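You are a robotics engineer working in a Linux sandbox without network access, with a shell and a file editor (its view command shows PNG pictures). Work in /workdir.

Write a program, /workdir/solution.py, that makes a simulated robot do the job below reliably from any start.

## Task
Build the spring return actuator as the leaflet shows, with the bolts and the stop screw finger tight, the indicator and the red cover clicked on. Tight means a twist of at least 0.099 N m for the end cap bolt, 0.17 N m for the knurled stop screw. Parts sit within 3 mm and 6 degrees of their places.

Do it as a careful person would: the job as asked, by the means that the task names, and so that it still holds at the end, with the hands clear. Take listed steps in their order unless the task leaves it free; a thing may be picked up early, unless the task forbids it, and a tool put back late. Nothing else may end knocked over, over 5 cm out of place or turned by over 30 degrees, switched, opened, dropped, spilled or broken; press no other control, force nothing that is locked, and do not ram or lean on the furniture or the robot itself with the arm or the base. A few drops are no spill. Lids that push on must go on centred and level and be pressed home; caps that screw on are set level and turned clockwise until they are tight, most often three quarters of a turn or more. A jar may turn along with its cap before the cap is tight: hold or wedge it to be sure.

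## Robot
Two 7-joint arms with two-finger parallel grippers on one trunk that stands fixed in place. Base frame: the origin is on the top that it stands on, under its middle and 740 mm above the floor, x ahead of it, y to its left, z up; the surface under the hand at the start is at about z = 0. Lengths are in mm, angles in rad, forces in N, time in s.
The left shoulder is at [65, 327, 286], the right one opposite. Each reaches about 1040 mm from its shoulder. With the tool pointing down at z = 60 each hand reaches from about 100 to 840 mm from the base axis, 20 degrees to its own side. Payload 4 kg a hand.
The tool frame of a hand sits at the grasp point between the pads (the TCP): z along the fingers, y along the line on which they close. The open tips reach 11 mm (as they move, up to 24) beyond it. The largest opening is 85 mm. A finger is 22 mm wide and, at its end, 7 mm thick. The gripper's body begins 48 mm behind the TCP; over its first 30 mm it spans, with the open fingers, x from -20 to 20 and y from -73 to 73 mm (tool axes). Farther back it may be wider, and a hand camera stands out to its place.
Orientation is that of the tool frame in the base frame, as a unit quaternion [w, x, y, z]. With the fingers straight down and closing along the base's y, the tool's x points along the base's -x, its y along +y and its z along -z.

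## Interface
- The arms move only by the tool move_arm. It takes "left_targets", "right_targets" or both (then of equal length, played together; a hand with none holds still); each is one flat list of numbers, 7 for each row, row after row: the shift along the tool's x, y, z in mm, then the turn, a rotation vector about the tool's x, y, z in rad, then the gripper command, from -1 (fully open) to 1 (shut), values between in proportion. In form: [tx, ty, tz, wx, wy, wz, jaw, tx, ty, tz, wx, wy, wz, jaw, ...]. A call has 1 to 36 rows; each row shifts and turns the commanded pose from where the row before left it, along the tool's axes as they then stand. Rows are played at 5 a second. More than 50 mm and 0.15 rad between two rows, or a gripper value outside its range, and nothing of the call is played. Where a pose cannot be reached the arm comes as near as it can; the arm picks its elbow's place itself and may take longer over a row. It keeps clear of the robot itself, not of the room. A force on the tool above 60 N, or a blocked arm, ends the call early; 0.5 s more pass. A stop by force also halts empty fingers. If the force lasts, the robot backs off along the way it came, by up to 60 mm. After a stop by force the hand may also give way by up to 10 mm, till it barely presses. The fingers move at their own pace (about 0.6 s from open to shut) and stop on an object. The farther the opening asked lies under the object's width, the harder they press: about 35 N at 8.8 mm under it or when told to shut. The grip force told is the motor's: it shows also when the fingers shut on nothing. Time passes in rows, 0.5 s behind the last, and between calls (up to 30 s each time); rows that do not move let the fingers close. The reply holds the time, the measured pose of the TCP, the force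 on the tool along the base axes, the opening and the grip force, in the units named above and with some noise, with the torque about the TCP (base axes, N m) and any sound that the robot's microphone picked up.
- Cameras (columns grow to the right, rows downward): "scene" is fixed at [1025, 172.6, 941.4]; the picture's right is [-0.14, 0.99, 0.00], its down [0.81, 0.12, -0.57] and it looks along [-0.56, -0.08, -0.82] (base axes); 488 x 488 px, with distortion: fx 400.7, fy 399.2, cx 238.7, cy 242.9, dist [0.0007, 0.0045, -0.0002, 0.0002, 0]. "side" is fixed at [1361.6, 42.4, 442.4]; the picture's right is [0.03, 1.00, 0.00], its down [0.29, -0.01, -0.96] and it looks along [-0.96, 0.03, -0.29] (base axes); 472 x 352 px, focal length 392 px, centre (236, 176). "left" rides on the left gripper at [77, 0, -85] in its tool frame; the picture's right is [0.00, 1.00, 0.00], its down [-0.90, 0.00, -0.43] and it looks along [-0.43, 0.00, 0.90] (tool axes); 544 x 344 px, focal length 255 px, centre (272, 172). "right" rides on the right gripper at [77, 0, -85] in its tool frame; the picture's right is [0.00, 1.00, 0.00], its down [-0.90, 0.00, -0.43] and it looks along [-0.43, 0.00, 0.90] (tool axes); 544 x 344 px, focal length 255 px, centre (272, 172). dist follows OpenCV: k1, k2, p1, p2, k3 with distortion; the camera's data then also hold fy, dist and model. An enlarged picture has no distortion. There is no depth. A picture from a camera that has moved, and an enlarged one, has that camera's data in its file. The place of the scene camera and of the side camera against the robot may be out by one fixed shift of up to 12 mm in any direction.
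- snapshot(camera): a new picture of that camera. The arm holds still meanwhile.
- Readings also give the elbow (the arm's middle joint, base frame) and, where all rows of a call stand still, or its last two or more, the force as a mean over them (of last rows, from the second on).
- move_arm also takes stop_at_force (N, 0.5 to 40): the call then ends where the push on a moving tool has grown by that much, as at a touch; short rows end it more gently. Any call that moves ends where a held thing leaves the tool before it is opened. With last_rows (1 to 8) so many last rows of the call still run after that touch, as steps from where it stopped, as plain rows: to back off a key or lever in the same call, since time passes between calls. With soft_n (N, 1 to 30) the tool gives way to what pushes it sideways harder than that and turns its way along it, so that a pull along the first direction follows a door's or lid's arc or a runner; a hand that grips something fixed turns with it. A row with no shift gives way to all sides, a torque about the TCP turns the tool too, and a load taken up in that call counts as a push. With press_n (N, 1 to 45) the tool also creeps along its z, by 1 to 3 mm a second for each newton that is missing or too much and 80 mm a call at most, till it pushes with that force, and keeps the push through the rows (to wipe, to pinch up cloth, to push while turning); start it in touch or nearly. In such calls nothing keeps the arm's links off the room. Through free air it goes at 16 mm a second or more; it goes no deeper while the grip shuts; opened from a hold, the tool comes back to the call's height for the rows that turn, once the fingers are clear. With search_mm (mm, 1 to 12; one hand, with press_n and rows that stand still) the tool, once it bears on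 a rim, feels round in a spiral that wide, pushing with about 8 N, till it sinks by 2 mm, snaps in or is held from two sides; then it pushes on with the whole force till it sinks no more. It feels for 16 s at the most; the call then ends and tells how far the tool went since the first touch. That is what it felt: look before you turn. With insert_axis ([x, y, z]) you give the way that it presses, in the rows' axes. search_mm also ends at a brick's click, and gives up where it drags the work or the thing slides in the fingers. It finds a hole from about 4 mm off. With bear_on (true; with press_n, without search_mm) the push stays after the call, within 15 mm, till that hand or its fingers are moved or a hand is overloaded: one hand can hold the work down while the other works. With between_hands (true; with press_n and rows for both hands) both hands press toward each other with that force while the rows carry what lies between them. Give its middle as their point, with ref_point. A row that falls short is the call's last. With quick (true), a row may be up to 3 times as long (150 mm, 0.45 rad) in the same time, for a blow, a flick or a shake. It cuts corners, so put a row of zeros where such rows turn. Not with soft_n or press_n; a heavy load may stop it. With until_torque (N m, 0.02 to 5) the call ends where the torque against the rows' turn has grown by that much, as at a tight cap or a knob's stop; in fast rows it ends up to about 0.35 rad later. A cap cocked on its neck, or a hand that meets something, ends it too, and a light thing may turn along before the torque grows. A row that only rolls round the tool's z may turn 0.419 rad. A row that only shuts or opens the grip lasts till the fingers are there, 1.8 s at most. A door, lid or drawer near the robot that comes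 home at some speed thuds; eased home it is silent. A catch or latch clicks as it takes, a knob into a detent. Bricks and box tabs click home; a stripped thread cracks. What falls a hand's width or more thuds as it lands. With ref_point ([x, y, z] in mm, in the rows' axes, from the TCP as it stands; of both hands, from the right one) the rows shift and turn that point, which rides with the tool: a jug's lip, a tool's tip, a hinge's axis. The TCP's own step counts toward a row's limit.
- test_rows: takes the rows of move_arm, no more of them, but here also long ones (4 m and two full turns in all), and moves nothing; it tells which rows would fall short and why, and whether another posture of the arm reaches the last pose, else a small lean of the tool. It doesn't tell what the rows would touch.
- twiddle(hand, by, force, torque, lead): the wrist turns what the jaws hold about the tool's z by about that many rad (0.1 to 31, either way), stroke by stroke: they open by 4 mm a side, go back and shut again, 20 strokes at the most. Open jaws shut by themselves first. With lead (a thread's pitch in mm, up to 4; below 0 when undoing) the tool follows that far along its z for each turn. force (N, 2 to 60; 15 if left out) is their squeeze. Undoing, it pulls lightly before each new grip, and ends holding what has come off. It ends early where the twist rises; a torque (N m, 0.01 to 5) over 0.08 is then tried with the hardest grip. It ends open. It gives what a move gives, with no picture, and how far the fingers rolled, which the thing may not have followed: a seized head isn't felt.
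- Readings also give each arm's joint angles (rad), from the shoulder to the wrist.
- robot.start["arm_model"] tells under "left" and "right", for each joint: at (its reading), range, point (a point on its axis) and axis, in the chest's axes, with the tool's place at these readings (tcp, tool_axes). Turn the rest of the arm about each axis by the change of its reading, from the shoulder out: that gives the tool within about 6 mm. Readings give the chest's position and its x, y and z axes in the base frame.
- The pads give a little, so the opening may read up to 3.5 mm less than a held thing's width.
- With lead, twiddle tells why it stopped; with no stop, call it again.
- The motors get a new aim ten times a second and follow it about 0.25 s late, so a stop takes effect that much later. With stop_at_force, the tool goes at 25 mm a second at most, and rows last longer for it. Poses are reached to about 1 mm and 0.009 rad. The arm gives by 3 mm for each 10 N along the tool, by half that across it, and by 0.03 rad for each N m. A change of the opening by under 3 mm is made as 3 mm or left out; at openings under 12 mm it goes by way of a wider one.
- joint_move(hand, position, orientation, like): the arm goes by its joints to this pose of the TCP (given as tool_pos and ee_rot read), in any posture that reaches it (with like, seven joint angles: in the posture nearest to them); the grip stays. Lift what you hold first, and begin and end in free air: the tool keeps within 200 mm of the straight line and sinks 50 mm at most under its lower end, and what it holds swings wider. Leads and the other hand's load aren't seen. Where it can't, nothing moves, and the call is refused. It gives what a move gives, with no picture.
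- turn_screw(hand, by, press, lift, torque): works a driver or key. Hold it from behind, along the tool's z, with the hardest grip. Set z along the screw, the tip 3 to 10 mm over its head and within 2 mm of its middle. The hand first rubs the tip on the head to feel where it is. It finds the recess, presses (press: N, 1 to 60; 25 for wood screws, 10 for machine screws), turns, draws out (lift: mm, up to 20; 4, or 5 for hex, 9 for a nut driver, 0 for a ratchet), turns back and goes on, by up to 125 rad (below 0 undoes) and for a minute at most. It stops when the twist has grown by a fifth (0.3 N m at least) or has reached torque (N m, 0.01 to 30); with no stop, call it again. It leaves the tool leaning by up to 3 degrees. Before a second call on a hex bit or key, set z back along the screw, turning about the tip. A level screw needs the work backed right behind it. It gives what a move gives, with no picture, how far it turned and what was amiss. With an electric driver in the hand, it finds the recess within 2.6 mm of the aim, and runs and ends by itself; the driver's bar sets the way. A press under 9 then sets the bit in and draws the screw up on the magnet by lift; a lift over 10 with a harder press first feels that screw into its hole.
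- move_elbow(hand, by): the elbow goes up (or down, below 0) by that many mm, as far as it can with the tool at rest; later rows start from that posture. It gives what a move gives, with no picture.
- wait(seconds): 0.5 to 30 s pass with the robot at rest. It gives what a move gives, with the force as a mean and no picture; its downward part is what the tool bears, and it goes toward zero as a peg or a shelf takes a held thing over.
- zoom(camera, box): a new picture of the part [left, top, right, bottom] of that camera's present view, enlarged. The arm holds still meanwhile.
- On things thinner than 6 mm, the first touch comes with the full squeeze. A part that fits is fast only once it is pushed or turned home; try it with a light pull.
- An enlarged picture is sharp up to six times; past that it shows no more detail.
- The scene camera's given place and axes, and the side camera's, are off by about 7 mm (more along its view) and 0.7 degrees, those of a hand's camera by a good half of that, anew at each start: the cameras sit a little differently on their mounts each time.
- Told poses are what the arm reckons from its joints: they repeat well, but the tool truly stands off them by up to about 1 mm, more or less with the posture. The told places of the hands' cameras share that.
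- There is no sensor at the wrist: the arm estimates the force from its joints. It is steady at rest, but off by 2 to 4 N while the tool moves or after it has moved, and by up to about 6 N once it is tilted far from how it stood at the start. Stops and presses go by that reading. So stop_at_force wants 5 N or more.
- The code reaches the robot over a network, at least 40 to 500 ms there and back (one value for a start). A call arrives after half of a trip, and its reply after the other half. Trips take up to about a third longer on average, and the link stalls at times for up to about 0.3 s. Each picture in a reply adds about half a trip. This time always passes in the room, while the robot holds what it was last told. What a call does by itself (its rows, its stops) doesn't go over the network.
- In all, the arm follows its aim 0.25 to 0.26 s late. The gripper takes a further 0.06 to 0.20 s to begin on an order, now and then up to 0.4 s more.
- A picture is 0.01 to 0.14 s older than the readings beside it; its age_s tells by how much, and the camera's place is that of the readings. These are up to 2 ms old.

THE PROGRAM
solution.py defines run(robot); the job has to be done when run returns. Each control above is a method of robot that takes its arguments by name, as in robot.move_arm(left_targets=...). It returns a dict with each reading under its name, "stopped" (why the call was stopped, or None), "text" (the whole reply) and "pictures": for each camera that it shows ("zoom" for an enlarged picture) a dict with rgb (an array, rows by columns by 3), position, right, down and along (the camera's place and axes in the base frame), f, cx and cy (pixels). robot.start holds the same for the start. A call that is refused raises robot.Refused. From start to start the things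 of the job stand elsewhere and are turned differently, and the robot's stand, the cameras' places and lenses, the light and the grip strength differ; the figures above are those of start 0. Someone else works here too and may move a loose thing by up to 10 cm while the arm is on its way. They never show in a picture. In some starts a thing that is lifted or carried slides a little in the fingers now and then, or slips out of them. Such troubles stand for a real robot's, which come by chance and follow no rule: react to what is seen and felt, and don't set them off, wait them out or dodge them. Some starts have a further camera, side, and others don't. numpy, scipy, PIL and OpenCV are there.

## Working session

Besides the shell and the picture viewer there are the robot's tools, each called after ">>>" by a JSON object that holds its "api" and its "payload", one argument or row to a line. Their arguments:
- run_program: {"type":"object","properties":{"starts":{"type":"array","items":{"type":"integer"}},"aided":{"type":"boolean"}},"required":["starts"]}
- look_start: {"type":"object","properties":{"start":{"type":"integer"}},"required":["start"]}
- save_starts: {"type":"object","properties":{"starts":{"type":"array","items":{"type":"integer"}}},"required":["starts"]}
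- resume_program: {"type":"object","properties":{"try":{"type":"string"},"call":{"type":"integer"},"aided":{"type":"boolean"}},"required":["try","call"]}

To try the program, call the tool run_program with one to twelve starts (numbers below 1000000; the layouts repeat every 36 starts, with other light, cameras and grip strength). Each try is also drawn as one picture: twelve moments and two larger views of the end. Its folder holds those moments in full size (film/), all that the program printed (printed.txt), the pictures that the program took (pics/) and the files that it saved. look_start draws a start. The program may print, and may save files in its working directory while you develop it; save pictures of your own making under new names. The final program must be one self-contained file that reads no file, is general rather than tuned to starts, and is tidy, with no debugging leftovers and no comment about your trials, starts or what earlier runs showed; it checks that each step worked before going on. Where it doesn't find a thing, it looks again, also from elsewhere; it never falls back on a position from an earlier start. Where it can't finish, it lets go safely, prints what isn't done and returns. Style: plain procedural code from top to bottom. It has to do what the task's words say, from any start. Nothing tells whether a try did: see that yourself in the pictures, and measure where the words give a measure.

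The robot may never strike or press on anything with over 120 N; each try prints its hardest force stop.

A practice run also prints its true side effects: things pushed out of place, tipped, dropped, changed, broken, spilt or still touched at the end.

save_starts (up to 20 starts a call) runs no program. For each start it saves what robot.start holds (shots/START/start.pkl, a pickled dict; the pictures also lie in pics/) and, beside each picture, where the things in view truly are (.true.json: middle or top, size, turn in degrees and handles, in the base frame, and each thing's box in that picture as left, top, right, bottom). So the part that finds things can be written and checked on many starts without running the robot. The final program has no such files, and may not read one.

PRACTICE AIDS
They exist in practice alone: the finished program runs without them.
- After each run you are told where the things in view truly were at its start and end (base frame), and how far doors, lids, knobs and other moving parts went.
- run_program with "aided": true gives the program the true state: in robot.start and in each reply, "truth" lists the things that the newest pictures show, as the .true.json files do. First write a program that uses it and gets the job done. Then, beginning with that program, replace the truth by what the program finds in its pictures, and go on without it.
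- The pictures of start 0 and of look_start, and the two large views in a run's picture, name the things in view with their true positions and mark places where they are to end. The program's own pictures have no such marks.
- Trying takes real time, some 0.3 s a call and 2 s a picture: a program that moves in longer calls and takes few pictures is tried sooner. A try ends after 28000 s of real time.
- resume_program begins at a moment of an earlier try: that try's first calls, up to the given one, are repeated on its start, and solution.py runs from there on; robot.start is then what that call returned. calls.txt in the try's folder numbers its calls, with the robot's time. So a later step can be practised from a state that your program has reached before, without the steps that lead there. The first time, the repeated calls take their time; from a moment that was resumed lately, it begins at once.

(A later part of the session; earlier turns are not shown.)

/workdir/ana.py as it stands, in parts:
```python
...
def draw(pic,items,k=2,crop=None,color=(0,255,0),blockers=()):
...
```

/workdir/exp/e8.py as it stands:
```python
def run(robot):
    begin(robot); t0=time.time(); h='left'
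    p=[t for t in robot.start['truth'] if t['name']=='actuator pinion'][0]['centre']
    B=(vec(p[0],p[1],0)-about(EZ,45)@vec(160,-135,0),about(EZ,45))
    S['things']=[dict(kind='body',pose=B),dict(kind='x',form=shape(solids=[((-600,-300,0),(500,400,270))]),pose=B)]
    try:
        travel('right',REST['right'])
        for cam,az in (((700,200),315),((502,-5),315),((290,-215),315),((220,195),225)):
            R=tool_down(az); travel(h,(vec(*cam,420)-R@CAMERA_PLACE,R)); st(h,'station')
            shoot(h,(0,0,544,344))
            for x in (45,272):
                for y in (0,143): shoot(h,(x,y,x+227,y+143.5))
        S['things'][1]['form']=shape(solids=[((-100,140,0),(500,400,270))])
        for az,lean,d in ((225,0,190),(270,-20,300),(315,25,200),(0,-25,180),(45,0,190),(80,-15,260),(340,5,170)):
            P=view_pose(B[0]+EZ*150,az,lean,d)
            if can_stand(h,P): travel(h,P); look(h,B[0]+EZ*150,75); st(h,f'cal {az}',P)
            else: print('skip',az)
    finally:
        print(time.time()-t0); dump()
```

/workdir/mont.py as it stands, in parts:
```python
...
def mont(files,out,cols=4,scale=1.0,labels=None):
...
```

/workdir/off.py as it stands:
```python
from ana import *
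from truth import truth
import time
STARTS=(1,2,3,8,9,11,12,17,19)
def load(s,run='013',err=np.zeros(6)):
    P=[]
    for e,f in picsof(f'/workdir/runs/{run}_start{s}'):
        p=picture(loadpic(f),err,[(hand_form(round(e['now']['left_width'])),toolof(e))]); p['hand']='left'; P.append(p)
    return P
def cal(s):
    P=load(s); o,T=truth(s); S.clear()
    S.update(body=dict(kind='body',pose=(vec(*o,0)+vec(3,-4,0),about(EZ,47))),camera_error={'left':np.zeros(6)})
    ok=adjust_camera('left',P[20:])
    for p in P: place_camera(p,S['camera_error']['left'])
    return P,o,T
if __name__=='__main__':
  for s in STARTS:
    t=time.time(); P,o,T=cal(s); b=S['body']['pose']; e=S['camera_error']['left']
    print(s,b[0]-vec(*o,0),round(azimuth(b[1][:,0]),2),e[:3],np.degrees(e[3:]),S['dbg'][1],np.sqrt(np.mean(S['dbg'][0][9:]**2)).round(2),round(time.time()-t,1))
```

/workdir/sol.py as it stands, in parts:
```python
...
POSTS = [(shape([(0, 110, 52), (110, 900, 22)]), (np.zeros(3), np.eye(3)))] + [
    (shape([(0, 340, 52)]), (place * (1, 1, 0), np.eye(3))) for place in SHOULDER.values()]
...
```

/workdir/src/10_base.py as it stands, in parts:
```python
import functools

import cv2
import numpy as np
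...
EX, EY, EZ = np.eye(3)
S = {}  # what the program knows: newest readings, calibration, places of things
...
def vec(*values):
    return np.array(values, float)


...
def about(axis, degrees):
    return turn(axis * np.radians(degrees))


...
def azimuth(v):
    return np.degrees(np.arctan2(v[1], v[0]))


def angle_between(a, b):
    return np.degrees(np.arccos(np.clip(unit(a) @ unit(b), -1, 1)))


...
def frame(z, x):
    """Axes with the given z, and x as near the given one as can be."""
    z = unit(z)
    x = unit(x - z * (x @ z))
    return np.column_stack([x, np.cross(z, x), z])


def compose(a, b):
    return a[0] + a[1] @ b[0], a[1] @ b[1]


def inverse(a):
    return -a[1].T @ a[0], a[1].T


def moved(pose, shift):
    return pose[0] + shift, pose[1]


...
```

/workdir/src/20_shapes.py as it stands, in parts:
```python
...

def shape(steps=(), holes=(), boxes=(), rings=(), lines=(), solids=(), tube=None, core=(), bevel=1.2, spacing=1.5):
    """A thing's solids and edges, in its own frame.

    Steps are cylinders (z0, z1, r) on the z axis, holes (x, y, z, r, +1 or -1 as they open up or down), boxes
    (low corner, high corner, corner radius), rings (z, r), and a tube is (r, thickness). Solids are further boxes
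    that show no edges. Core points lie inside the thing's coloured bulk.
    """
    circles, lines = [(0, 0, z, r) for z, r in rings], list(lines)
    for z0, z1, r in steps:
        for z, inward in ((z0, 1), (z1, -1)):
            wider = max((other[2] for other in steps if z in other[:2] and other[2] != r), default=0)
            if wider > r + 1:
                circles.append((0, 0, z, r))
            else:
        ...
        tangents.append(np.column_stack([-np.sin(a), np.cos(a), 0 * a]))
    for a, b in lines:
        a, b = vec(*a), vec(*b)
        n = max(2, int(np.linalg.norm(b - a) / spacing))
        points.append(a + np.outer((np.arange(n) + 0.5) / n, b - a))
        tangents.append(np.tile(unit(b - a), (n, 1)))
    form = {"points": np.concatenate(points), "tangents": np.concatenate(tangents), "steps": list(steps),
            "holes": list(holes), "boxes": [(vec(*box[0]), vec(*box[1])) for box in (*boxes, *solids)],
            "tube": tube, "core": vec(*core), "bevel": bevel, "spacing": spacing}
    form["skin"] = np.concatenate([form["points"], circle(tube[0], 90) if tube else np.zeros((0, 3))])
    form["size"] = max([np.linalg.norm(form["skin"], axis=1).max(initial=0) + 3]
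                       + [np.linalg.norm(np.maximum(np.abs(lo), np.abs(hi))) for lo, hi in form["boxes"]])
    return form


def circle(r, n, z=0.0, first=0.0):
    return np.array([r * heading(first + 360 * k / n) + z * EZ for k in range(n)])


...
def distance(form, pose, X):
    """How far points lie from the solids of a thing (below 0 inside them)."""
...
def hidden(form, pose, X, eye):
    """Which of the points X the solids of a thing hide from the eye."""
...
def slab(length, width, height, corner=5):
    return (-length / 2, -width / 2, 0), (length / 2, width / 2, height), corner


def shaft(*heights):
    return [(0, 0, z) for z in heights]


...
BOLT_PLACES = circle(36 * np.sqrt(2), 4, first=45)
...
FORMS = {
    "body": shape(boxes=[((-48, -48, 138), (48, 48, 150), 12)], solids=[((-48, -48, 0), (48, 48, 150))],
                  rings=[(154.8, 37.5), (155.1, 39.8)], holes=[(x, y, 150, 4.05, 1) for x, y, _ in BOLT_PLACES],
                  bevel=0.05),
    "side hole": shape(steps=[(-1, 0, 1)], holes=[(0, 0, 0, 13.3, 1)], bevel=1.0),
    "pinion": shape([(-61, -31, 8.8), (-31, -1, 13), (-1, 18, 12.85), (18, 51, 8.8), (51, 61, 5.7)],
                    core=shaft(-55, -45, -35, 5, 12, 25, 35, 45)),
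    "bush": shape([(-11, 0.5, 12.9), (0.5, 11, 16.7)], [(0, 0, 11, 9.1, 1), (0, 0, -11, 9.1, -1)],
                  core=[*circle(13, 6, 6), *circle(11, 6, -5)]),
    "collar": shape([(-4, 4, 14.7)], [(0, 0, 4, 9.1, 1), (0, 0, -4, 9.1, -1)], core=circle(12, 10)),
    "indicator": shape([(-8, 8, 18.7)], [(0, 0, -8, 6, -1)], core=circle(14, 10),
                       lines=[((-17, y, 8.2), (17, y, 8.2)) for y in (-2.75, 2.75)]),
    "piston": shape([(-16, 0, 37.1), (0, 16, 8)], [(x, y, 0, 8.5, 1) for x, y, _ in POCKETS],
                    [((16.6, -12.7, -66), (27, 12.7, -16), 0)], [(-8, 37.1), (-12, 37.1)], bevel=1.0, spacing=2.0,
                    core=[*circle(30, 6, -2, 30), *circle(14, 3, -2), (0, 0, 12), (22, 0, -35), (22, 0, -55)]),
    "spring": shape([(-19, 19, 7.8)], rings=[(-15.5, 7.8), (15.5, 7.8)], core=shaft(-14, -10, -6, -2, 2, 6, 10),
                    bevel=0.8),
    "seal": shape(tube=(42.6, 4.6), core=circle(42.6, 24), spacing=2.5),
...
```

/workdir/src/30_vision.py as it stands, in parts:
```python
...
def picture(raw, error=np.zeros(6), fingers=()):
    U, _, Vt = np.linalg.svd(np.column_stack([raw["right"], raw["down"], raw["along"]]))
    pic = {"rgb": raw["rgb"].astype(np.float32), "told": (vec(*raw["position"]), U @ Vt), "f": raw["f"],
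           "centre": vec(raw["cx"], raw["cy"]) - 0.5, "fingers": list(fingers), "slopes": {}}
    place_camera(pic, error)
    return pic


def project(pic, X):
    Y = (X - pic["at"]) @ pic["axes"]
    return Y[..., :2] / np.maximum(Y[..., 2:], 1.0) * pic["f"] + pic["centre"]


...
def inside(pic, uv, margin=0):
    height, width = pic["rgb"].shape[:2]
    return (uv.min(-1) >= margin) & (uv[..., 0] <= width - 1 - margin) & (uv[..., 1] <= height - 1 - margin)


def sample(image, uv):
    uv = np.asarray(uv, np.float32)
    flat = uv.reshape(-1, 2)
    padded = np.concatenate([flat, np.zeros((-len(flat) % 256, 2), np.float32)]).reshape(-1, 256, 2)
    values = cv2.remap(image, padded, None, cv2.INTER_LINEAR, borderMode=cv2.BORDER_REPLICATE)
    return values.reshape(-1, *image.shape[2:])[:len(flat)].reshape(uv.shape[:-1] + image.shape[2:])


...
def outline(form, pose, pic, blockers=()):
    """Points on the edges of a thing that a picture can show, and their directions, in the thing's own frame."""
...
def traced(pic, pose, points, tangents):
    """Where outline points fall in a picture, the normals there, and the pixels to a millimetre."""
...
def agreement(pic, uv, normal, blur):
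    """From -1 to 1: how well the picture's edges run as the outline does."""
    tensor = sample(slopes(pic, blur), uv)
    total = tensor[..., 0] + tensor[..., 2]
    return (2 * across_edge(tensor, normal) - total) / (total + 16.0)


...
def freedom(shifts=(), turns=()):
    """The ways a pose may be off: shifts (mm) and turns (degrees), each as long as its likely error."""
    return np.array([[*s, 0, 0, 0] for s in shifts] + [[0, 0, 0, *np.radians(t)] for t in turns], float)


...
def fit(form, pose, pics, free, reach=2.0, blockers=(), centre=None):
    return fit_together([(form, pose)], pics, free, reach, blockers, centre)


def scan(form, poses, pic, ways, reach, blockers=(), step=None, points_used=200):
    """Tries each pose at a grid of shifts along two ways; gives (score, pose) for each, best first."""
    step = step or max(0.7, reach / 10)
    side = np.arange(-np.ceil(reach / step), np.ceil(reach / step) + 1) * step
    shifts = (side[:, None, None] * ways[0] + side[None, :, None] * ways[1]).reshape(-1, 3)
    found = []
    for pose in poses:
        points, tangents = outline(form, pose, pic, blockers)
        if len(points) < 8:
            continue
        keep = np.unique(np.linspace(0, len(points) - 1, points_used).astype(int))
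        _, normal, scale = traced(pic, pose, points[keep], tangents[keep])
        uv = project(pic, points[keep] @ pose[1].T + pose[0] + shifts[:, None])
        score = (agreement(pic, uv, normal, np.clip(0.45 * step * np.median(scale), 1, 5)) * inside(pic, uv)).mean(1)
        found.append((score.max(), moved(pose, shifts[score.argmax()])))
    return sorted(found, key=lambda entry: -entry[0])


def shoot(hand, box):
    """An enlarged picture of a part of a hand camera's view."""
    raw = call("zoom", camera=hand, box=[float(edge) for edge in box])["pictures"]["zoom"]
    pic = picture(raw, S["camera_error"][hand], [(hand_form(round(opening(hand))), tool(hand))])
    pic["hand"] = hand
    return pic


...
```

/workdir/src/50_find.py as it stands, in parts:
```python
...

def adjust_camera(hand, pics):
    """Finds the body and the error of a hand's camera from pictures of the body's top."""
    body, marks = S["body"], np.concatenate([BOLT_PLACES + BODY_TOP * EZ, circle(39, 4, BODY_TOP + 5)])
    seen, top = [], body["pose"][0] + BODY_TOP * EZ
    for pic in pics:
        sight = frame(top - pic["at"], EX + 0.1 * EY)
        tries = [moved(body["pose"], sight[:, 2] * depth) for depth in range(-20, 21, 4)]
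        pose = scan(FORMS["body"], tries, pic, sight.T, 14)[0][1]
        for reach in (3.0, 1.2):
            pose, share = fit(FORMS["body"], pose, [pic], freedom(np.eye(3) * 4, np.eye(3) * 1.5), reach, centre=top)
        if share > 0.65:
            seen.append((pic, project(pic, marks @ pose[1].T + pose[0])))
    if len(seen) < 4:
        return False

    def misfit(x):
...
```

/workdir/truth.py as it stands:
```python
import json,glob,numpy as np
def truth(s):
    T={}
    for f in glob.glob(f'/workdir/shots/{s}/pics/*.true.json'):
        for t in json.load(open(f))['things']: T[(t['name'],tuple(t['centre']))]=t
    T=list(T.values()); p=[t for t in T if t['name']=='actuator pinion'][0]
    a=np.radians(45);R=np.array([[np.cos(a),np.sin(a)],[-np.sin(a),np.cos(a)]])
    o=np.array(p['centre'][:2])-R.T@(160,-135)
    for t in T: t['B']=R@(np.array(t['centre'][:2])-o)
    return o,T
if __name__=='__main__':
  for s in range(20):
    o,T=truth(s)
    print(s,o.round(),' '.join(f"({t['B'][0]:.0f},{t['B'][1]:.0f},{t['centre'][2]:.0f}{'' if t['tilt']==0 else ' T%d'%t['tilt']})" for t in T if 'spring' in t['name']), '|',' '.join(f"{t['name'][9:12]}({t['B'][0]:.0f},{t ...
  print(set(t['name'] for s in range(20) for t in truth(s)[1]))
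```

```bash
cd /workdir && python3 - <<'E'
p='/workdir/src/20_shapes.py'; s=open(p).read()
s=s.replace("tube=None, core=(), bevel=1.2, spacing=1.5):","tube=None, core=(), halo=(), bevel=1.2,\n          spacing=1.5):")
s=s.replace("that show no edges. Core points lie inside the thing's coloured bulk.","that show no edges. Core points lie inside the thing's coloured bulk, halo points where its colour has ended.")
s=s.replace('''"core": vec(*core), "bevel"''','''"core": vec(*core), "halo": vec(*halo).reshape(-1, 3), "bevel"''')
s=s.replace('''def shaft(*heights):''','''def holder(length, width, height, walls=(), holes=(), corner=4):
    """A dark plate that parts are laid out on."""
    rim = np.array([(x, y, 0) for x in (-1, -0.5, 0, 0.5, 1) for y in (-1, 0, 1) if 1 in (abs(x), abs(y))])
    inner, outer = (rim * (length / 2 + more, width / 2 + more, 0) + height * EZ for more in (-5, 6))
    return shape(boxes=[slab(length, width, height, corner), *walls], holes=holes, core=[*inner, height * EZ],
                 halo=outer, bevel=0.3, spacing=4.0)


def shaft(*heights):''')
s=s.replace('''    "body": shape(boxes=[((-48, -48, 138), (48, 48, 150), 12)], solids=[((-48, -48, 0), (48, 48, 150))],
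                  rings=[(154.8, 37.5), (155.1, 39.8)], holes=[(x, y, 150, 4.05, 1) for x, y, _ in BOLT_PLACES],
                  bevel=0.05),''','''    "body": shape(boxes=[((-48, -48, 138), (48, 48, 150), 12)], solids=[((-48, -48, 0), (48, 48, 150))],
                  rings=[(154.8, 37.5), (155.1, 39.8)], holes=[(x, y, 150, 4.05, 1) for x, y, _ in BOLT_PLACES],
                  core=[*circle(44, 8, 150), *circle(47, 4, 150, 22), *circle(47, 4, 150, 68), *circle(58, 4, 150, 45)],
                  halo=[*circle(20, 8, 150), *circle(56, 4, 150)], bevel=0.05),
    "foot": shape(solids=[((-82, -67, 0), (82, 67, 10)), ((-72, -11, 0), (72, 11, 50))]
                  + [((x - 8, y - 8, 0), (x + 8, y + 8, 18)) for x in (-72, 72) for y in (-55, 55)]),
    "leaflet": shape(boxes=[((-210, -150, -4), (210, 150, 0), 0)], spacing=6.0, bevel=0.3,
                     core=[(x, y, 0) for x in range(-200, 201, 80) for y in (-140, -50, 50, 140)],
                     halo=[(x, -165, 0) for x in range(-200, 201, 80)]
                     + [(x, y, 0) for x in (-225, 225) for y in (-120, -40, 40, 120)]),
    "tray": holder(224, 140, 6),
    "rack": holder(224, 40, 21),
    "spring plate": holder(132, 90, 10),
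    "seal plate": holder(104, 104, 4, [((x - 3, -48, 0), (x + 3, 48, 15), 0) for x in (-20, 20)]),
    "piston holder": holder(84, 92, 6, [((-30, y - 6, 0), (30, y + 6, 60), 0) for y in (-24, 24)]),
    "washer stand": holder(44, 44, 4, [((-4, -17, 0), (4, 17, 14), 0)]),''')
s+='''

# Colours as (red over green, blue over green, tolerance, least and most brightness): logarithms, with the bench's
# own colour taken as BENCH_COLOUR.
BENCH_COLOUR = vec(150, 120, 90)
COLOURS = {"dark": (0.05, -0.04, 0.14, -9, 0.05), "metal": (0.05, -0.06, 0.14, -0.05, 9),
           "white": (0.05, -0.1, 0.16, 0.3, 9), "brass": (0.24, -0.76, 0.2, -9, 9), "yellow": (0.13, -1.3, 0.4, 0, 9),
           "copper": (0.48, -0.4, 0.13, -9, 9), "orange": (0.66, -0.26, 0.2, -9, 9), "red": (1.05, -0.09, 0.36, -9, 9),
           "blue": (-0.6, 0.36, 0.25, -0.15, 9)}


def tilted(tilt, spin=0.0):
    """The upward direction, in a thing's own frame, when its axis leans by so much."""
    return about(EZ, spin) @ about(EY, tilt) @ EZ


# For each kind: how many there are, its colour, and the turn about its axis after which it looks the same.
# Then the ways it can rest: which way is up, and how high its lowest point may be.
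LOW = (0, 8)
KINDS = {
    "body": (1, "metal", 90, [(EZ, (138,))]),
    "leaflet": (1, "white", 360, [(tilted(32, 90), (2,))]),
    "tray": (1, "dark", 180, [(EZ, (6,))]),
    "rack": (1, "dark", 180, [(EZ, (0,))]),
    "seal plate": (1, "dark", 180, [(EZ, (0,))]),
    "spring plate": (1, "dark", 180, [(EZ, (10,))]),
    "piston holder": (1, "dark", 180, [(EZ, (0,))]),
    "washer stand": (1, "dark", 180, [(EZ, (0,))]),
    "end cap": (1, "blue", 90, [(EZ, (0, 12)), (EX, (0,))]),
    "piston": (1, "metal", 360, [(tilted(45), LOW), (tilted(66, 90), (0,)), (tilted(66, -90), (0,)), (EZ, (7,)),
                                 (tilted(79, 180), (0,))]),
    "pinion": (1, "metal", 0, [(EX, (0, 6))]),
    "indicator": (1, "yellow", 180, [(EX, (0, 6)), (EZ, (3,)), (-EZ, (3,))]),
    "bush": (1, "white", 0, [(EX, (0, 6)), (EZ, (3,)), (-EZ, (3,))]),
    "collar": (1, "brass", 0, [(EX, (0, 6)), (EZ, (3,))]),
    "seal": (1, "orange", 0, [(EZ, (15, 7, 0))]),
    "cover": (1, "red", 0, [(EZ, LOW)]),
    "spring": (6, "red", 0, [(EZ, LOW), (EX, LOW)]),
    "washer": (1, "copper", 0, [(EZ, (14, 7, 0))]),
    "bolt": (4, "metal", 60, [(EZ, (4,)), (tilted(87), LOW)]),
    "stop screw": (1, "metal", 0, [(EX, LOW), (-EZ, (3,))]),
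}
'''
open(p,'w').write(s)
E
python3 - <<'E'
p='/workdir/src/30_vision.py'; s=open(p).read()
a=s.index('def scan('); b=s.index('def shoot(')
s=s[:a]+'''def scan(form, poses, pics, ways, reach, blockers=(), points_used=150):
    """Tries each pose at a grid of shifts along two ways; gives (score, pose) for each, best first."""
    step = max(0.8, reach / 8)
    side = np.arange(-np.ceil(reach / step), np.ceil(reach / step) + 1) * step
    shifts = (side[:, None, None] * ways[0] + side[None, :, None] * ways[1]).reshape(-1, 3)
    found = []
    for pose in poses:
        total, count = np.zeros(len(shifts)), 0
        for pic in pics:
            points, tangents = outline(form, pose, pic, blockers)
            if len(points) < 8:
                continue
            keep = np.unique(np.linspace(0, len(points) - 1, points_used).astype(int))
            _, normal, scale = traced(pic, pose, points[keep], tangents[keep])
            uv = project(pic, points[keep] @ pose[1].T + pose[0] + shifts[:, None])
            score = agreement(pic, uv, normal, np.clip(0.45 * step * np.median(scale), 1, 5)) * inside(pic, uv)
            total, count = total + score.mean(1) * len(points), count + len(points)
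        found.append((total.max() / max(count, 1), moved(pose, shifts[total.argmax()])))
    return sorted(found, key=lambda entry: -entry[0])


def likeness(rgb, colour):
    """From 0 to 1: how much pixels look like one of the COLOURS."""
    a, b, tolerance, least, most = COLOURS[colour]
    logs = np.log(rgb * S["gain"].astype(np.float32) + 8)
    off = (logs[..., 0] - logs[..., 1] - a) ** 2 + (logs[..., 2] - logs[..., 1] - b) ** 2
    bright = np.log(np.exp(logs).mean(-1) / 128)
    return np.exp(-0.5 * (off / tolerance ** 2) ** 2) * np.clip(0.5 + 4 * np.minimum(bright - least, most - bright), 0, 1)


def silhouette(pic, solids):
    """Where the solids, each a (form, pose), fall in a picture."""
    mask = np.zeros(pic["rgb"].shape[:2], np.uint8)
    for form, pose in solids:
        for corners in form["hulls"]:
            X = corners @ pose[1].T + pose[0]
            X = X[(X - pic["at"]) @ pic["axes"][:, 2] > 15]
            if len(X) > 2:
                cv2.fillConvexPoly(mask, cv2.convexHull(np.clip(project(pic, X), -8000, 8000).astype(np.int32)), 1)
    return cv2.dilate(mask, np.ones((3, 3), np.uint8)).astype(np.float32)


'''+s[b:]
open(p,'w').write(s)
p='/workdir/src/20_shapes.py'; s=open(p).read()
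s=s.replace('''    form["size"] = max([np.linalg.norm(form["skin"], axis=1).max(initial=0) + 3]
                       + [np.linalg.norm(np.maximum(np.abs(lo), np.abs(hi))) for lo, hi in form["boxes"]])
''','''    form["hulls"] = [np.concatenate([circle(r, 16, z0), circle(r, 16, z1)]) for z0, z1, r in steps]
    form["hulls"] += [np.array(list(itertools.product(*zip(lo, hi)))) for lo, hi in form["boxes"]]
    form["corners"] = np.concatenate(form["hulls"] or [form["skin"] - tube[1] / 2 * EZ])
    form["size"] = np.linalg.norm(form["corners"], axis=1).max() + 3
''')
s=s.replace('"body": (1, "metal", 90, [(EZ, (138,))])','"body": (1, "metal", 90, [(EZ, (0,))])').replace('[(EZ, (6,))])','[(EZ, (0,))])').replace('[(EZ, (10,))])','[(EZ, (0,))])')
open(p,'w').write(s)
p='/workdir/src/10_base.py'; s=open(p).read()
s=s.replace('import functools\n','import functools\nimport itertools\n')
open(p,'w').write(s)
p='/workdir/src/50_find.py'; s=open(p).read()
s=s.replace('tries, pic, sight.T','tries, [pic], sight.T')
s=s.replace('''def adjust_camera(''','''CELL = 2.0  # mm to a cell of the bench's maps
WHOLE_BENCH = vec(-80, -420), vec(900, 640)
GREYS = ("dark", "metal", "white")


def standing(things):
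    """The things that can hide others: all but the flat holders."""
    return [thing for thing in things if thing["kind"] == "foot" or KINDS[thing["kind"]][1] != "dark"]


def colour_maps(colour, pics, region):
    """Gives a function for the map, at a height, of how far the pictures agree on a colour that nothing known explains."""
    layers, size = [], tuple(np.ceil((region[1] - region[0]) / CELL).astype(int).tolist())
    for pic in pics:
        alike, unlike = [*pic["fingers"], *POSTS], []
        for thing in standing(S["things"]):
            own = KINDS.get(thing["kind"], (0, "metal"))[1]
            same = own == colour or (own in GREYS and colour in GREYS) or thing["kind"] in ("body", "leaflet")
            (alike if same else unlike).append((FORMS[thing["kind"]], thing["pose"]))
        free = 1 - silhouette(pic, alike)
        like = likeness(cv2.GaussianBlur(pic["rgb"], (0, 0), 0.8), colour) * free
        layers.append(np.dstack([like, np.maximum(free * (1 - silhouette(pic, unlike)), like)]))

    @functools.lru_cache(24)
    def level(z):
        total = np.zeros((size[1], size[0], 2), np.float32)
        for pic, layer in zip(pics, layers):
            K = np.array([[pic["f"], 0, pic["centre"][0]], [0, pic["f"], pic["centre"][1]], [0, 0, 1]])
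            H = K @ pic["axes"].T @ np.column_stack([CELL * EX, CELL * EY, vec(*region[0], z) - pic["at"]])
            warped = cv2.warpPerspective(layer, H, size, flags=cv2.INTER_LINEAR | cv2.WARP_INVERSE_MAP)
            total += warped * (H[2, 0] * np.arange(size[0]) + H[2, 1] * np.arange(size[1])[:, None] + H[2, 2] > 0)[..., None]
        return (total[..., 0] + 0.1) / (total[..., 1] + 0.3)

    return level


def resting_poses(kind, up, lift):
    """The poses, over the bench's origin, of a thing that rests with a given side up, turned every way."""
    form, period = FORMS[kind], KINDS[kind][2]
    R = frame(up, EX + 0.01 * EY if abs(up[2]) > 0.99 else EZ).T
    z = S["bench"] + lift - (form["corners"] @ up).min()
    span, step = period if abs(up[2]) > 0.99 else 360, 15 if form["size"] < 100 else 5
    return [(z * EZ, about(EZ, yaw) @ R) for yaw in range(0, max(span, 1), step)]


def votes(kind, pics, region, wanted):
    """The likeliest poses of a kind of thing by its colour alone, as (vote, pose), a few for each way it can rest."""
    form, level, found = FORMS[kind], colour_maps(KINDS[kind][1], pics, region), []
    marks = np.concatenate([form["core"], form["halo"]])
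    weights = [1 / len(form["core"])] * len(form["core"]) + [-0.7 / max(len(form["halo"]), 1)] * len(form["halo"])
    pad = int(form["size"] / CELL) + 15
    for up, lifts in KINDS[kind][3]:
        poses = [pose for lift in lifts for pose in resting_poses(kind, up, lift)]
        padded, best, which = {}, -1, 0
        for k, pose in enumerate(poses):
            vote = 0
            for (x, y, z), weight in zip(marks @ pose[1].T + pose[0], weights):
                z, column, row = 4 * round(z / 4), pad + round(x / CELL), pad + round(y / CELL)
                if z not in padded:
                    padded[z] = np.pad(level(z), pad, constant_values=1 / 3)
                vote = vote + weight * padded[z][row:row - 2 * pad or None, column:column - 2 * pad or None]
            best, which = np.maximum(best, vote), np.where(vote > best, k, which)
        smooth = cv2.GaussianBlur(best.astype(np.float32), (0, 0), 1.0)
        rows, columns = np.nonzero((smooth == ndimage.maximum_filter(smooth, 7)) & (best > 0.37))
        for k in np.argsort(-smooth[rows, columns])[:wanted]:
            at = rows[k], columns[k]
            found.append((best[at], moved(poses[which[at]], vec(*region[0], 0) + CELL * vec(at[1], at[0], 0))))
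    return sorted(found, key=lambda entry: -entry[0])


def in_sight(kind, pose, pic, blockers):
    """Which of a thing's core points a picture shows, and where."""
    X = FORMS[kind]["core"] @ pose[1].T + pose[0]
    uv = project(pic, X)
    seen = inside(pic, uv, 2)
    for form, other in [*pic["fingers"], *blockers] if seen.any() else ():
        seen &= ~hidden(form, other, X, pic["at"])
    return seen, uv


def colour_share(kind, pose, pics, blockers):
    """How much of a thing at this pose has its colour in the pictures."""
    likes = []
    for pic in pics:
        seen, uv = in_sight(kind, pose, pic, blockers)
        likes += list(likeness(sample(pic["rgb"], uv), KINDS[kind][1])[seen])
    return float(np.mean(likes)) if likes else 0.0


def blockers_near(pose, *left_out):
    """The shapes that may hide a part of a thing at this pose."""
    return [(FORMS[thing["kind"]], thing["pose"]) for thing in S["things"] if all(thing is not out for out in left_out)
            and np.linalg.norm(thing["pose"][0] - pose[0]) < 2 * FORMS[thing["kind"]]["size"] + 60]


def spun(pose, degrees, axis=EZ):
    return pose[0], about(axis, degrees) @ pose[1]


def examine(kind, pose, pics, slack=5.0):
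    """Draws a rough pose onto the pictures; gives (score, pose)."""
    form, blockers = FORMS[kind], blockers_near(pose)
    shown = [in_sight(kind, pose, pic, blockers)[0].mean() for pic in pics]
    pics = [pics[k] for k in np.argsort(shown)[::-1][:6] if shown[k] > 0.25 * max(shown)]
    if not pics:
        return 0.0, pose
    round_one = KINDS[kind][2] == 0 and abs(pose[1][2, 2]) > 0.99
    turns = (0,) if round_one else (-2.5, 0, 2.5) if form["size"] > 100 else (-14, -7, 0, 7, 14)
    pose = scan(form, [spun(pose, turn_by) for turn_by in turns], pics[:3], (EX, EY), slack, blockers)[0][1]
    loose = 5 if kind == "piston" else 0.3
    free = freedom([3 * EX, 3 * EY, 2 * EZ], [loose * EX, loose * EY, 4 * EZ])
    pose, share = fit(form, pose, pics, free, 2.5, blockers)
    return share * min(1.0, colour_share(kind, pose, pics, blockers) / 0.5), pose


def overlaps(kind, pose, things):
    X = FORMS[kind]["core"] @ pose[1].T + pose[0]
    return any((distance(FORMS[thing["kind"]], thing["pose"], X) < 0.5).mean() > 0.2 for thing in things)


def detect(kind, pics, wanted, region=WHOLE_BENCH, slack=5.0):
    """Adds to the known things up to so many of a kind that the pictures show; gives those."""
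    rough = [pose for _, pose in votes(kind, pics, region, wanted + 2) if not overlaps(kind, pose, S["things"])]
    added = []
    for score, pose in sorted((examine(kind, pose, pics, slack) for pose in rough), key=lambda entry: -entry[0]):
        ok = not overlaps(kind, pose, S["things"])
        S.setdefault("dbg2", []).append((kind, score, pose, ok))
        if score > 0.25 and len(added) < wanted and ok:
            added.append({"kind": kind, "pose": pose, "score": score})
            S["things"].append(added[-1])
    return added


def adjust_camera(''')
open(p,'w').write(s)
E
./mk.sh exp/e8.py
cat > t8.py <<'E'
from off import *
import sys
def prep(s):
    P,o,T=cal(s); B=S['body']['pose']; tiles=[p for k,p in enumerate(P[:20]) if k%5]
    g=np.array([(x,y,0) for x in range(100,700,20) for y in range(-200,400,20)],float)
    c=np.concatenate([sample(p['rgb'],project(p,g))[inside(p,project(p,g))] for p in tiles]); c=c[(c[:,0]>1.2*c[:,2])&(c[:,1]>c[:,2])&(c[:,0]>c[:,1])]
    S['gain']=BENCH_COLOUR/np.median(c,0); S['things']=[]
    return P,tiles,B,T
if __name__=='__main__':
  for s in map(int,sys.argv[1:]):
    P,tiles,B,T=prep(s); print('START',s,S['gain'])
    for kind,(n,*_) in KINDS.items():
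        t=time.time(); S['dbg2']=[]
        add=detect(kind,tiles if kind not in('body','leaflet') else P[:20:5],n)
        if kind=='body': S['things']=[S['body'],dict(kind='foot',pose=B)]
        inb=lambda p:compose(inverse(B),p)
        print(f'{kind:13} {time.time()-t:4.1f}s',' '.join(f"[{a['score']:.2f} {np.round(inb(a['pose'])[0]).astype(int).tolist()} T{angle_between(a['pose'][1][:,2],EZ):.0f} y{azimuth(inb(a['pose'])[1][:,0]):.0f}]" for a in add),'| next',[round(sc,2) for k,sc,p,ok in S['dbg2'] if ok and all(p is not a['pose'] for a in add)][:2])
    ims=[draw(p,[(FORMS[t['kind']],t['pose']) for t in S['things']],1,blockers=[(FORMS['body'],moved(B,-2*EZ))]) for p in tiles]
    mont(ims,f'v/d{s}.png',4,1.0)
E
python3 t8.py 2 9
```

```text
START 2 [1.22 1.25 1.27]
body           0.3s [0.45 [0, -1, 0] T0 y15] | next [0.2, 0.14]
leaflet        0.7s [0.63 [262, 246, 85] T32 y0] | next []
tray           0.6s [0.79 [241, -136, 0] T0 y-0] | next [0.49]
rack           0.5s [0.69 [241, 55, 1] T0 y-0] | next [0.29, 0.15]
seal plate     0.4s [0.32 [-298, 21, -2] T0 y90] | next [0.23]
spring plate   0.4s [0.74 [-299, -112, -1] T0 y-0] | next [0.4, 0.35]
piston holder  0.3s [0.28 [-287, 12, 0] T0 y-2] | next []
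washer stand   0.3s [0.52 [202, -17, 0] T0 y0] | next []
end cap        1.6s [0.53 [-183, 129, 0] T0 y-11] | next [0.13]
piston         2.9s [0.53 [-131, -88, 75] T7 y108] | next [0.13, 0.09]
pinion         0.7s [0.47 [161, -135, 18] T90 y-90] | next [0.18, 0.02]
indicator      1.0s [0.25 [323, -131, 25] T90 y107] | next [0.08]
bush           1.2s [0.28 [225, -131, 23] T90 y78] | next [0.13, 0.08]
collar         0.8s  | next [0.05]
seal           0.4s [0.74 [-299, 18, 17] T0 y-45] | next []
cover          0.4s [0.29 [262, -10, 7] T0 y-45] | next [0.19, 0.15]
spring         1.5s [0.77 [-392, -43, 17] T0 y-45] [0.64 [65, -75, 19] T0 y-45] [0.45 [-42, -159, 20] T0 y-45] [0.34 [-111, -246, 19] T0 y-45] [0.25 [-83, 154, 17] T0 y-45] | next [0.07, 0.0]
washer         0.4s [0.74 [202, -17, 15] T0 y-45] | next [0.0]
bolt           1.5s [0.62 [241, 55, 53] T0 y-59] [0.58 [287, 55, 53] T0 y-60] [0.57 [196, 55, 54] T0 y-59] [0.46 [150, 55, 54] T0 y-59] | next [0.21, 0.19]
stop screw     1.0s  | next [0.17, 0.15]
START 9 [0.95 0.92 0.93]
body           0.3s [0.76 [0, 0, 0] T0 y-0] | next [0.18, 0.14]
leaflet        0.7s [0.51 [205, 273, 83] T32 y6] | next [0.13, 0.12]
tray           0.6s [0.81 [239, -135, 0] T0 y-0] | next []
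rack           0.5s [0.73 [240, 56, 0] T0 y-0] | next [0.47, 0.34]
seal plate     0.4s [0.29 [-301, 21, 0] T0 y90] | next [0.28, 0.23]
spring plate   0.4s [0.77 [-301, -109, -1] T0 y-0] | next [0.36, 0.31]
piston holder  0.3s [0.69 [-166, -119, 0] T0 y-0] | next []
washer stand   0.3s [0.49 [200, -18, 0] T0 y0] | next []
end cap        1.5s [0.66 [-178, 31, 0] T0 y-3] | next []
piston         3.4s [0.63 [64, -151, 37] T44 y143] | next [0.13, 0.05]
pinion         0.6s [0.53 [160, -135, 19] T90 y90] | next [0.04, 0.04]
indicator      1.0s [0.40 [325, -133, 19] T90 y90] | next [0.01]
bush           1.1s  | next [0.25, 0.21]
collar         0.9s [0.57 [270, -135, 21] T90 y89] | next []
seal           0.4s [0.95 [-301, 20, 17] T0 y-46] | next []
cover          0.4s [0.83 [410, -36, 7] T0 y-46] | next [0.3, 0.26]
spring         1.5s [0.79 [-462, -7, 20] T0 y-46] [0.78 [-191, 131, 18] T0 y-46] [0.55 [-65, -131, 19] T0 y-46] [0.47 [30, -239, 19] T0 y-46] [0.41 [-285, -190, 17] T0 y-46] [0.32 [-90, -94, 16] T90 y-3] | next []
washer         0.4s [0.74 [199, -17, 16] T0 y-46] | next [0.0, 0.0]
bolt           1.5s [0.59 [285, 55, 54] T0 y-60] [0.59 [193, 55, 53] T0 y-53] [0.55 [239, 55, 53] T0 y-1] [0.52 [148, 54, 53] T0 y-2] | next [0.29, 0.22]
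stop screw     1.0s [0.44 [111, -18, 11] T90 y-67] | next [0.15, 0.15]
```

```bash
cd /workdir
ls v/d*.png
```

```text
v/d2.png
v/d9.png
```

View /workdir/v/d2.png

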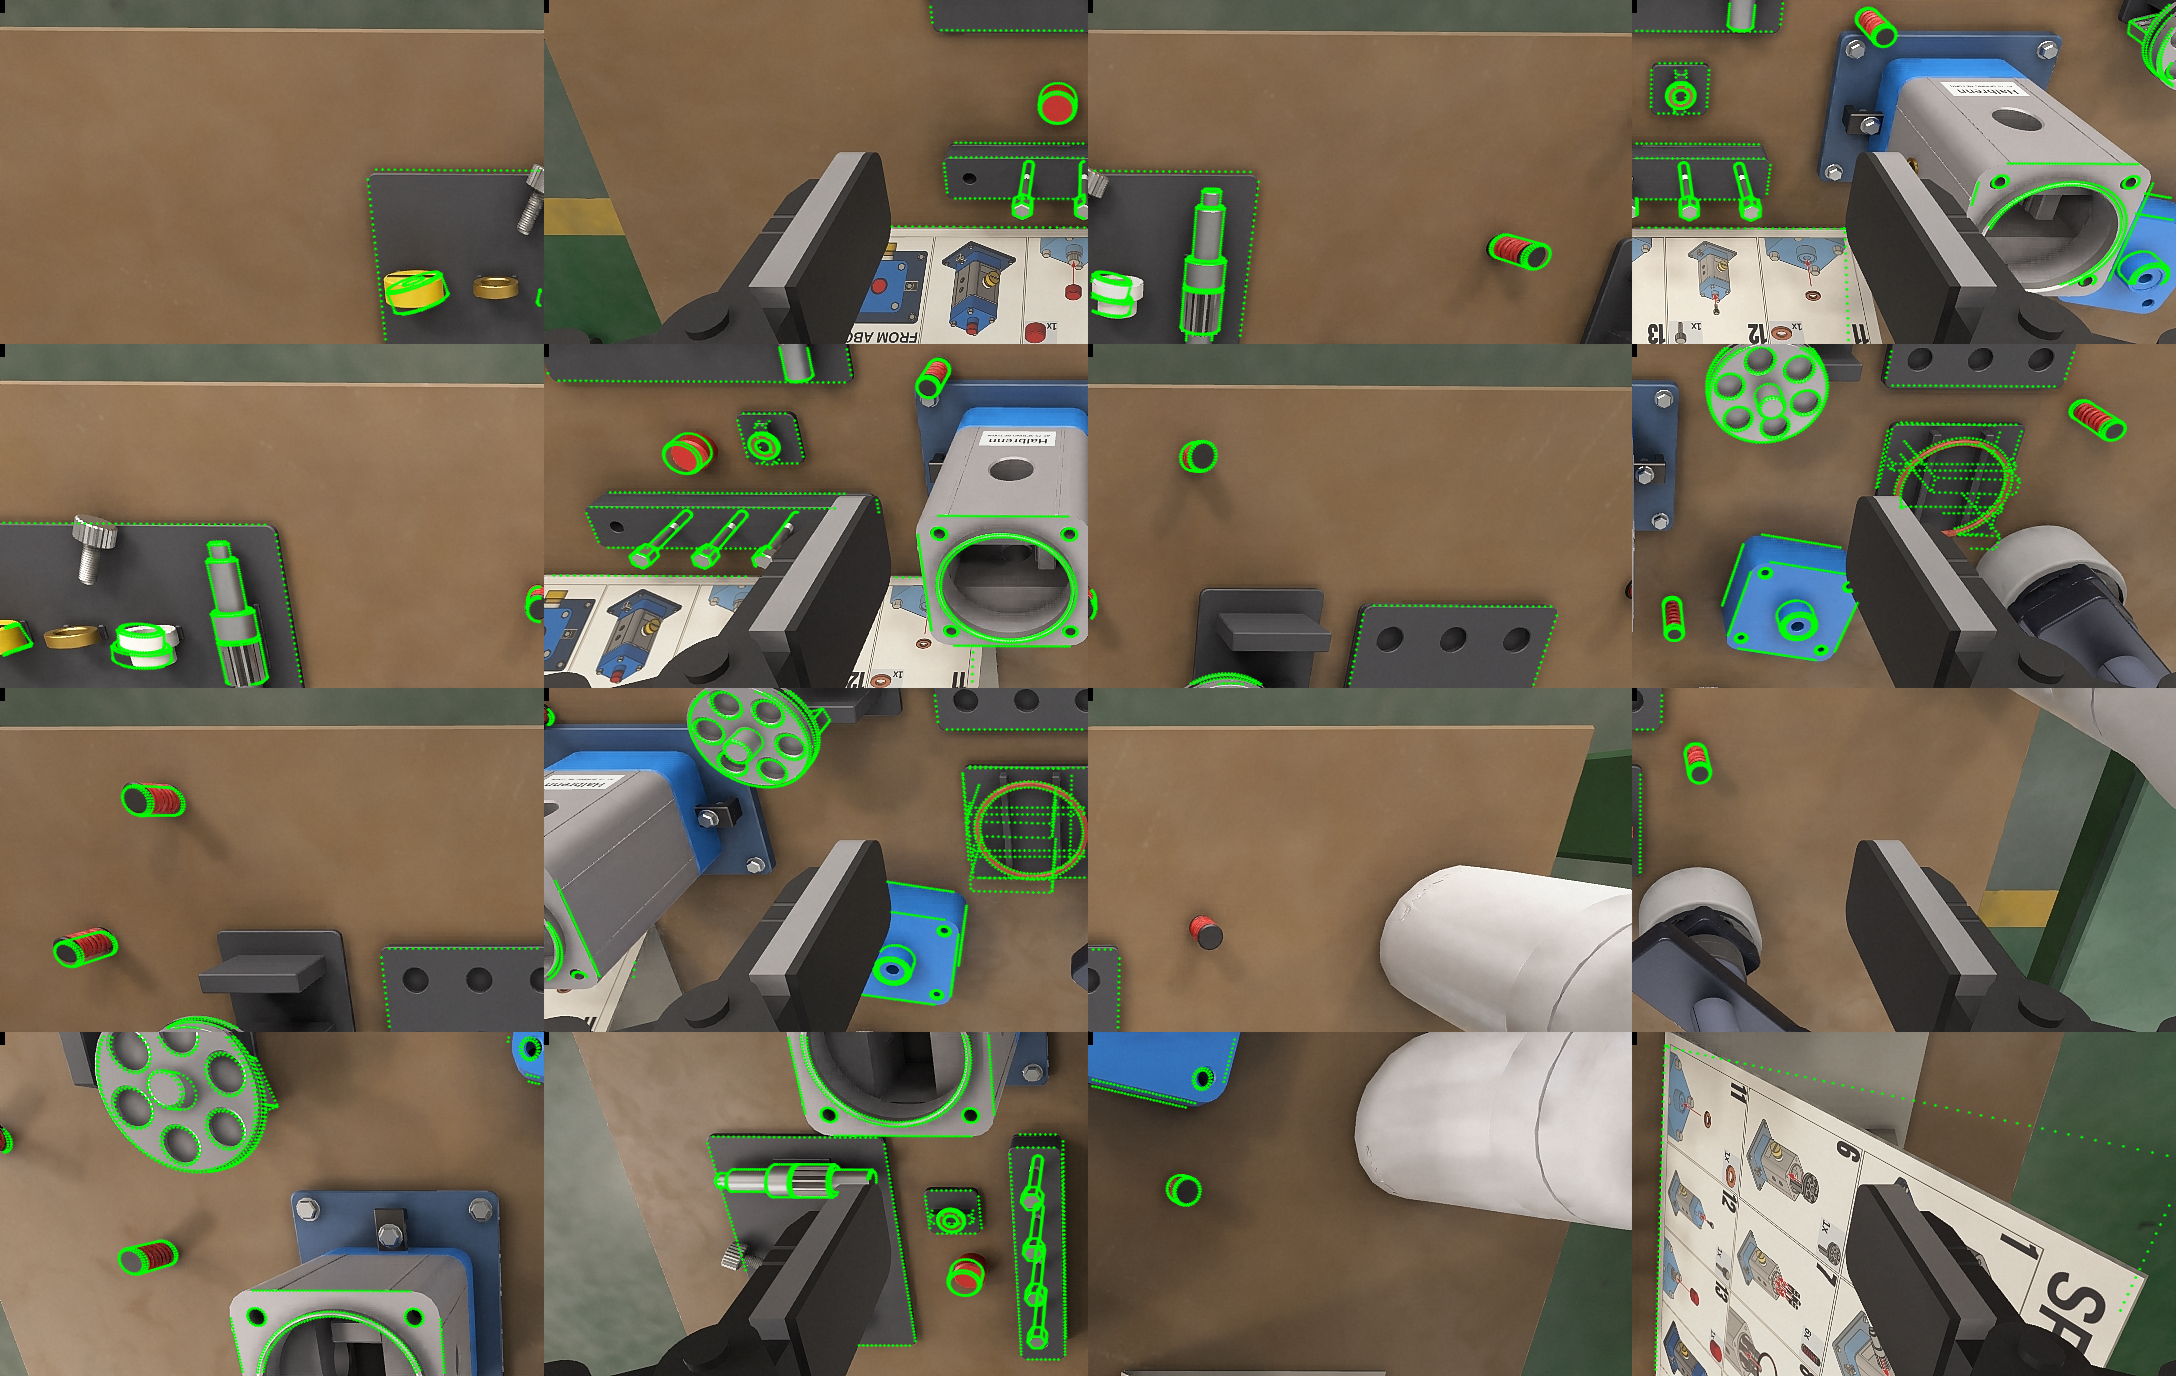

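```bash
cd /workdir && python3 - <<'E'
from truth import *
import glob
for s in (0,2,9):
    print({t['name']:(t['size'],t['centre'][2]) for t in truth(s)[1]})
E
grep -o '"[^"]*cover[^}]*}' -r shots/*/pics/*.true.json | head -3; grep -o '"[^"]*leaflet[^}]*}' -r shots/*/pics/*.true.json | head -3
```

```text
{'actuator pinion': ([26.0, 26.0, 122.0], 19.0), 'pinion bush': ([33.0, 33.0, 22.0], 23.0), 'thrust collar': ([29.0, 29.0, 8.0], 21.0), 'actuator piston': ([74.0, 74.0, 83.0], 51.0), 'return spring': ([16.0, 16.0, 38.0], 19.0), 'end cap seal': ([88.0, 88.0, 4.0], 17.0), 'actuator end cap': ([96.0, 96.0, 51.0], 26.0), 'sealing washer': ([20.0, 20.0, 3.0], 16.0), 'indicator cap': ([37.0, 37.0, 16.0], 25.0), 'end cap bolt': ([13.0, 15.0, 60.0], 34.0)}
{'actuator pinion': ([26.0, 26.0, 122.0], 19.0), 'pinion bush': ([33.0, 33.0, 22.0], 23.0), 'thrust collar': ([29.0, 29.0, 8.0], 21.0), 'actuator piston': ([74.0, 74.0, 83.0], 50.0), 'return spring': ([16.0, 16.0, 38.0], 19.0), 'end cap seal': ([88.0, 88.0, 4.0], 17.0), 'actuator end cap': ([96.0, 96.0, 51.0], 26.0), 'sealing washer': ([20.0, 20.0, 3.0], 16.0), 'indicator cap': ([37.0, 37.0, 16.0], 25.0), 'end cap bolt': ([13.0, 15.0, 60.0], 34.0)}
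{'actuator pinion': ([26.0, 26.0, 122.0], 19.0), 'pinion bush': ([33.0, 33.0, 22.0], 23.0), 'thrust collar': ([29.0, 29.0, 8.0], 21.0), 'actuator piston': ([74.0, 74.0, 83.0], 18.0), 'return spring': ([16.0, 16.0, 38.0], 19.0), 'end cap seal': ([88.0, 88.0, 4.0], 17.0), 'actuator end cap': ([96.0, 96.0, 51.0], 26.0), 'sealing washer': ([20.0, 20.0, 3.0], 16.0), 'indicator cap': ([37.0, 37.0, 16.0], 25.0), 'end cap bolt': ([13.0, 15.0, 60.0], 34.0)}
```

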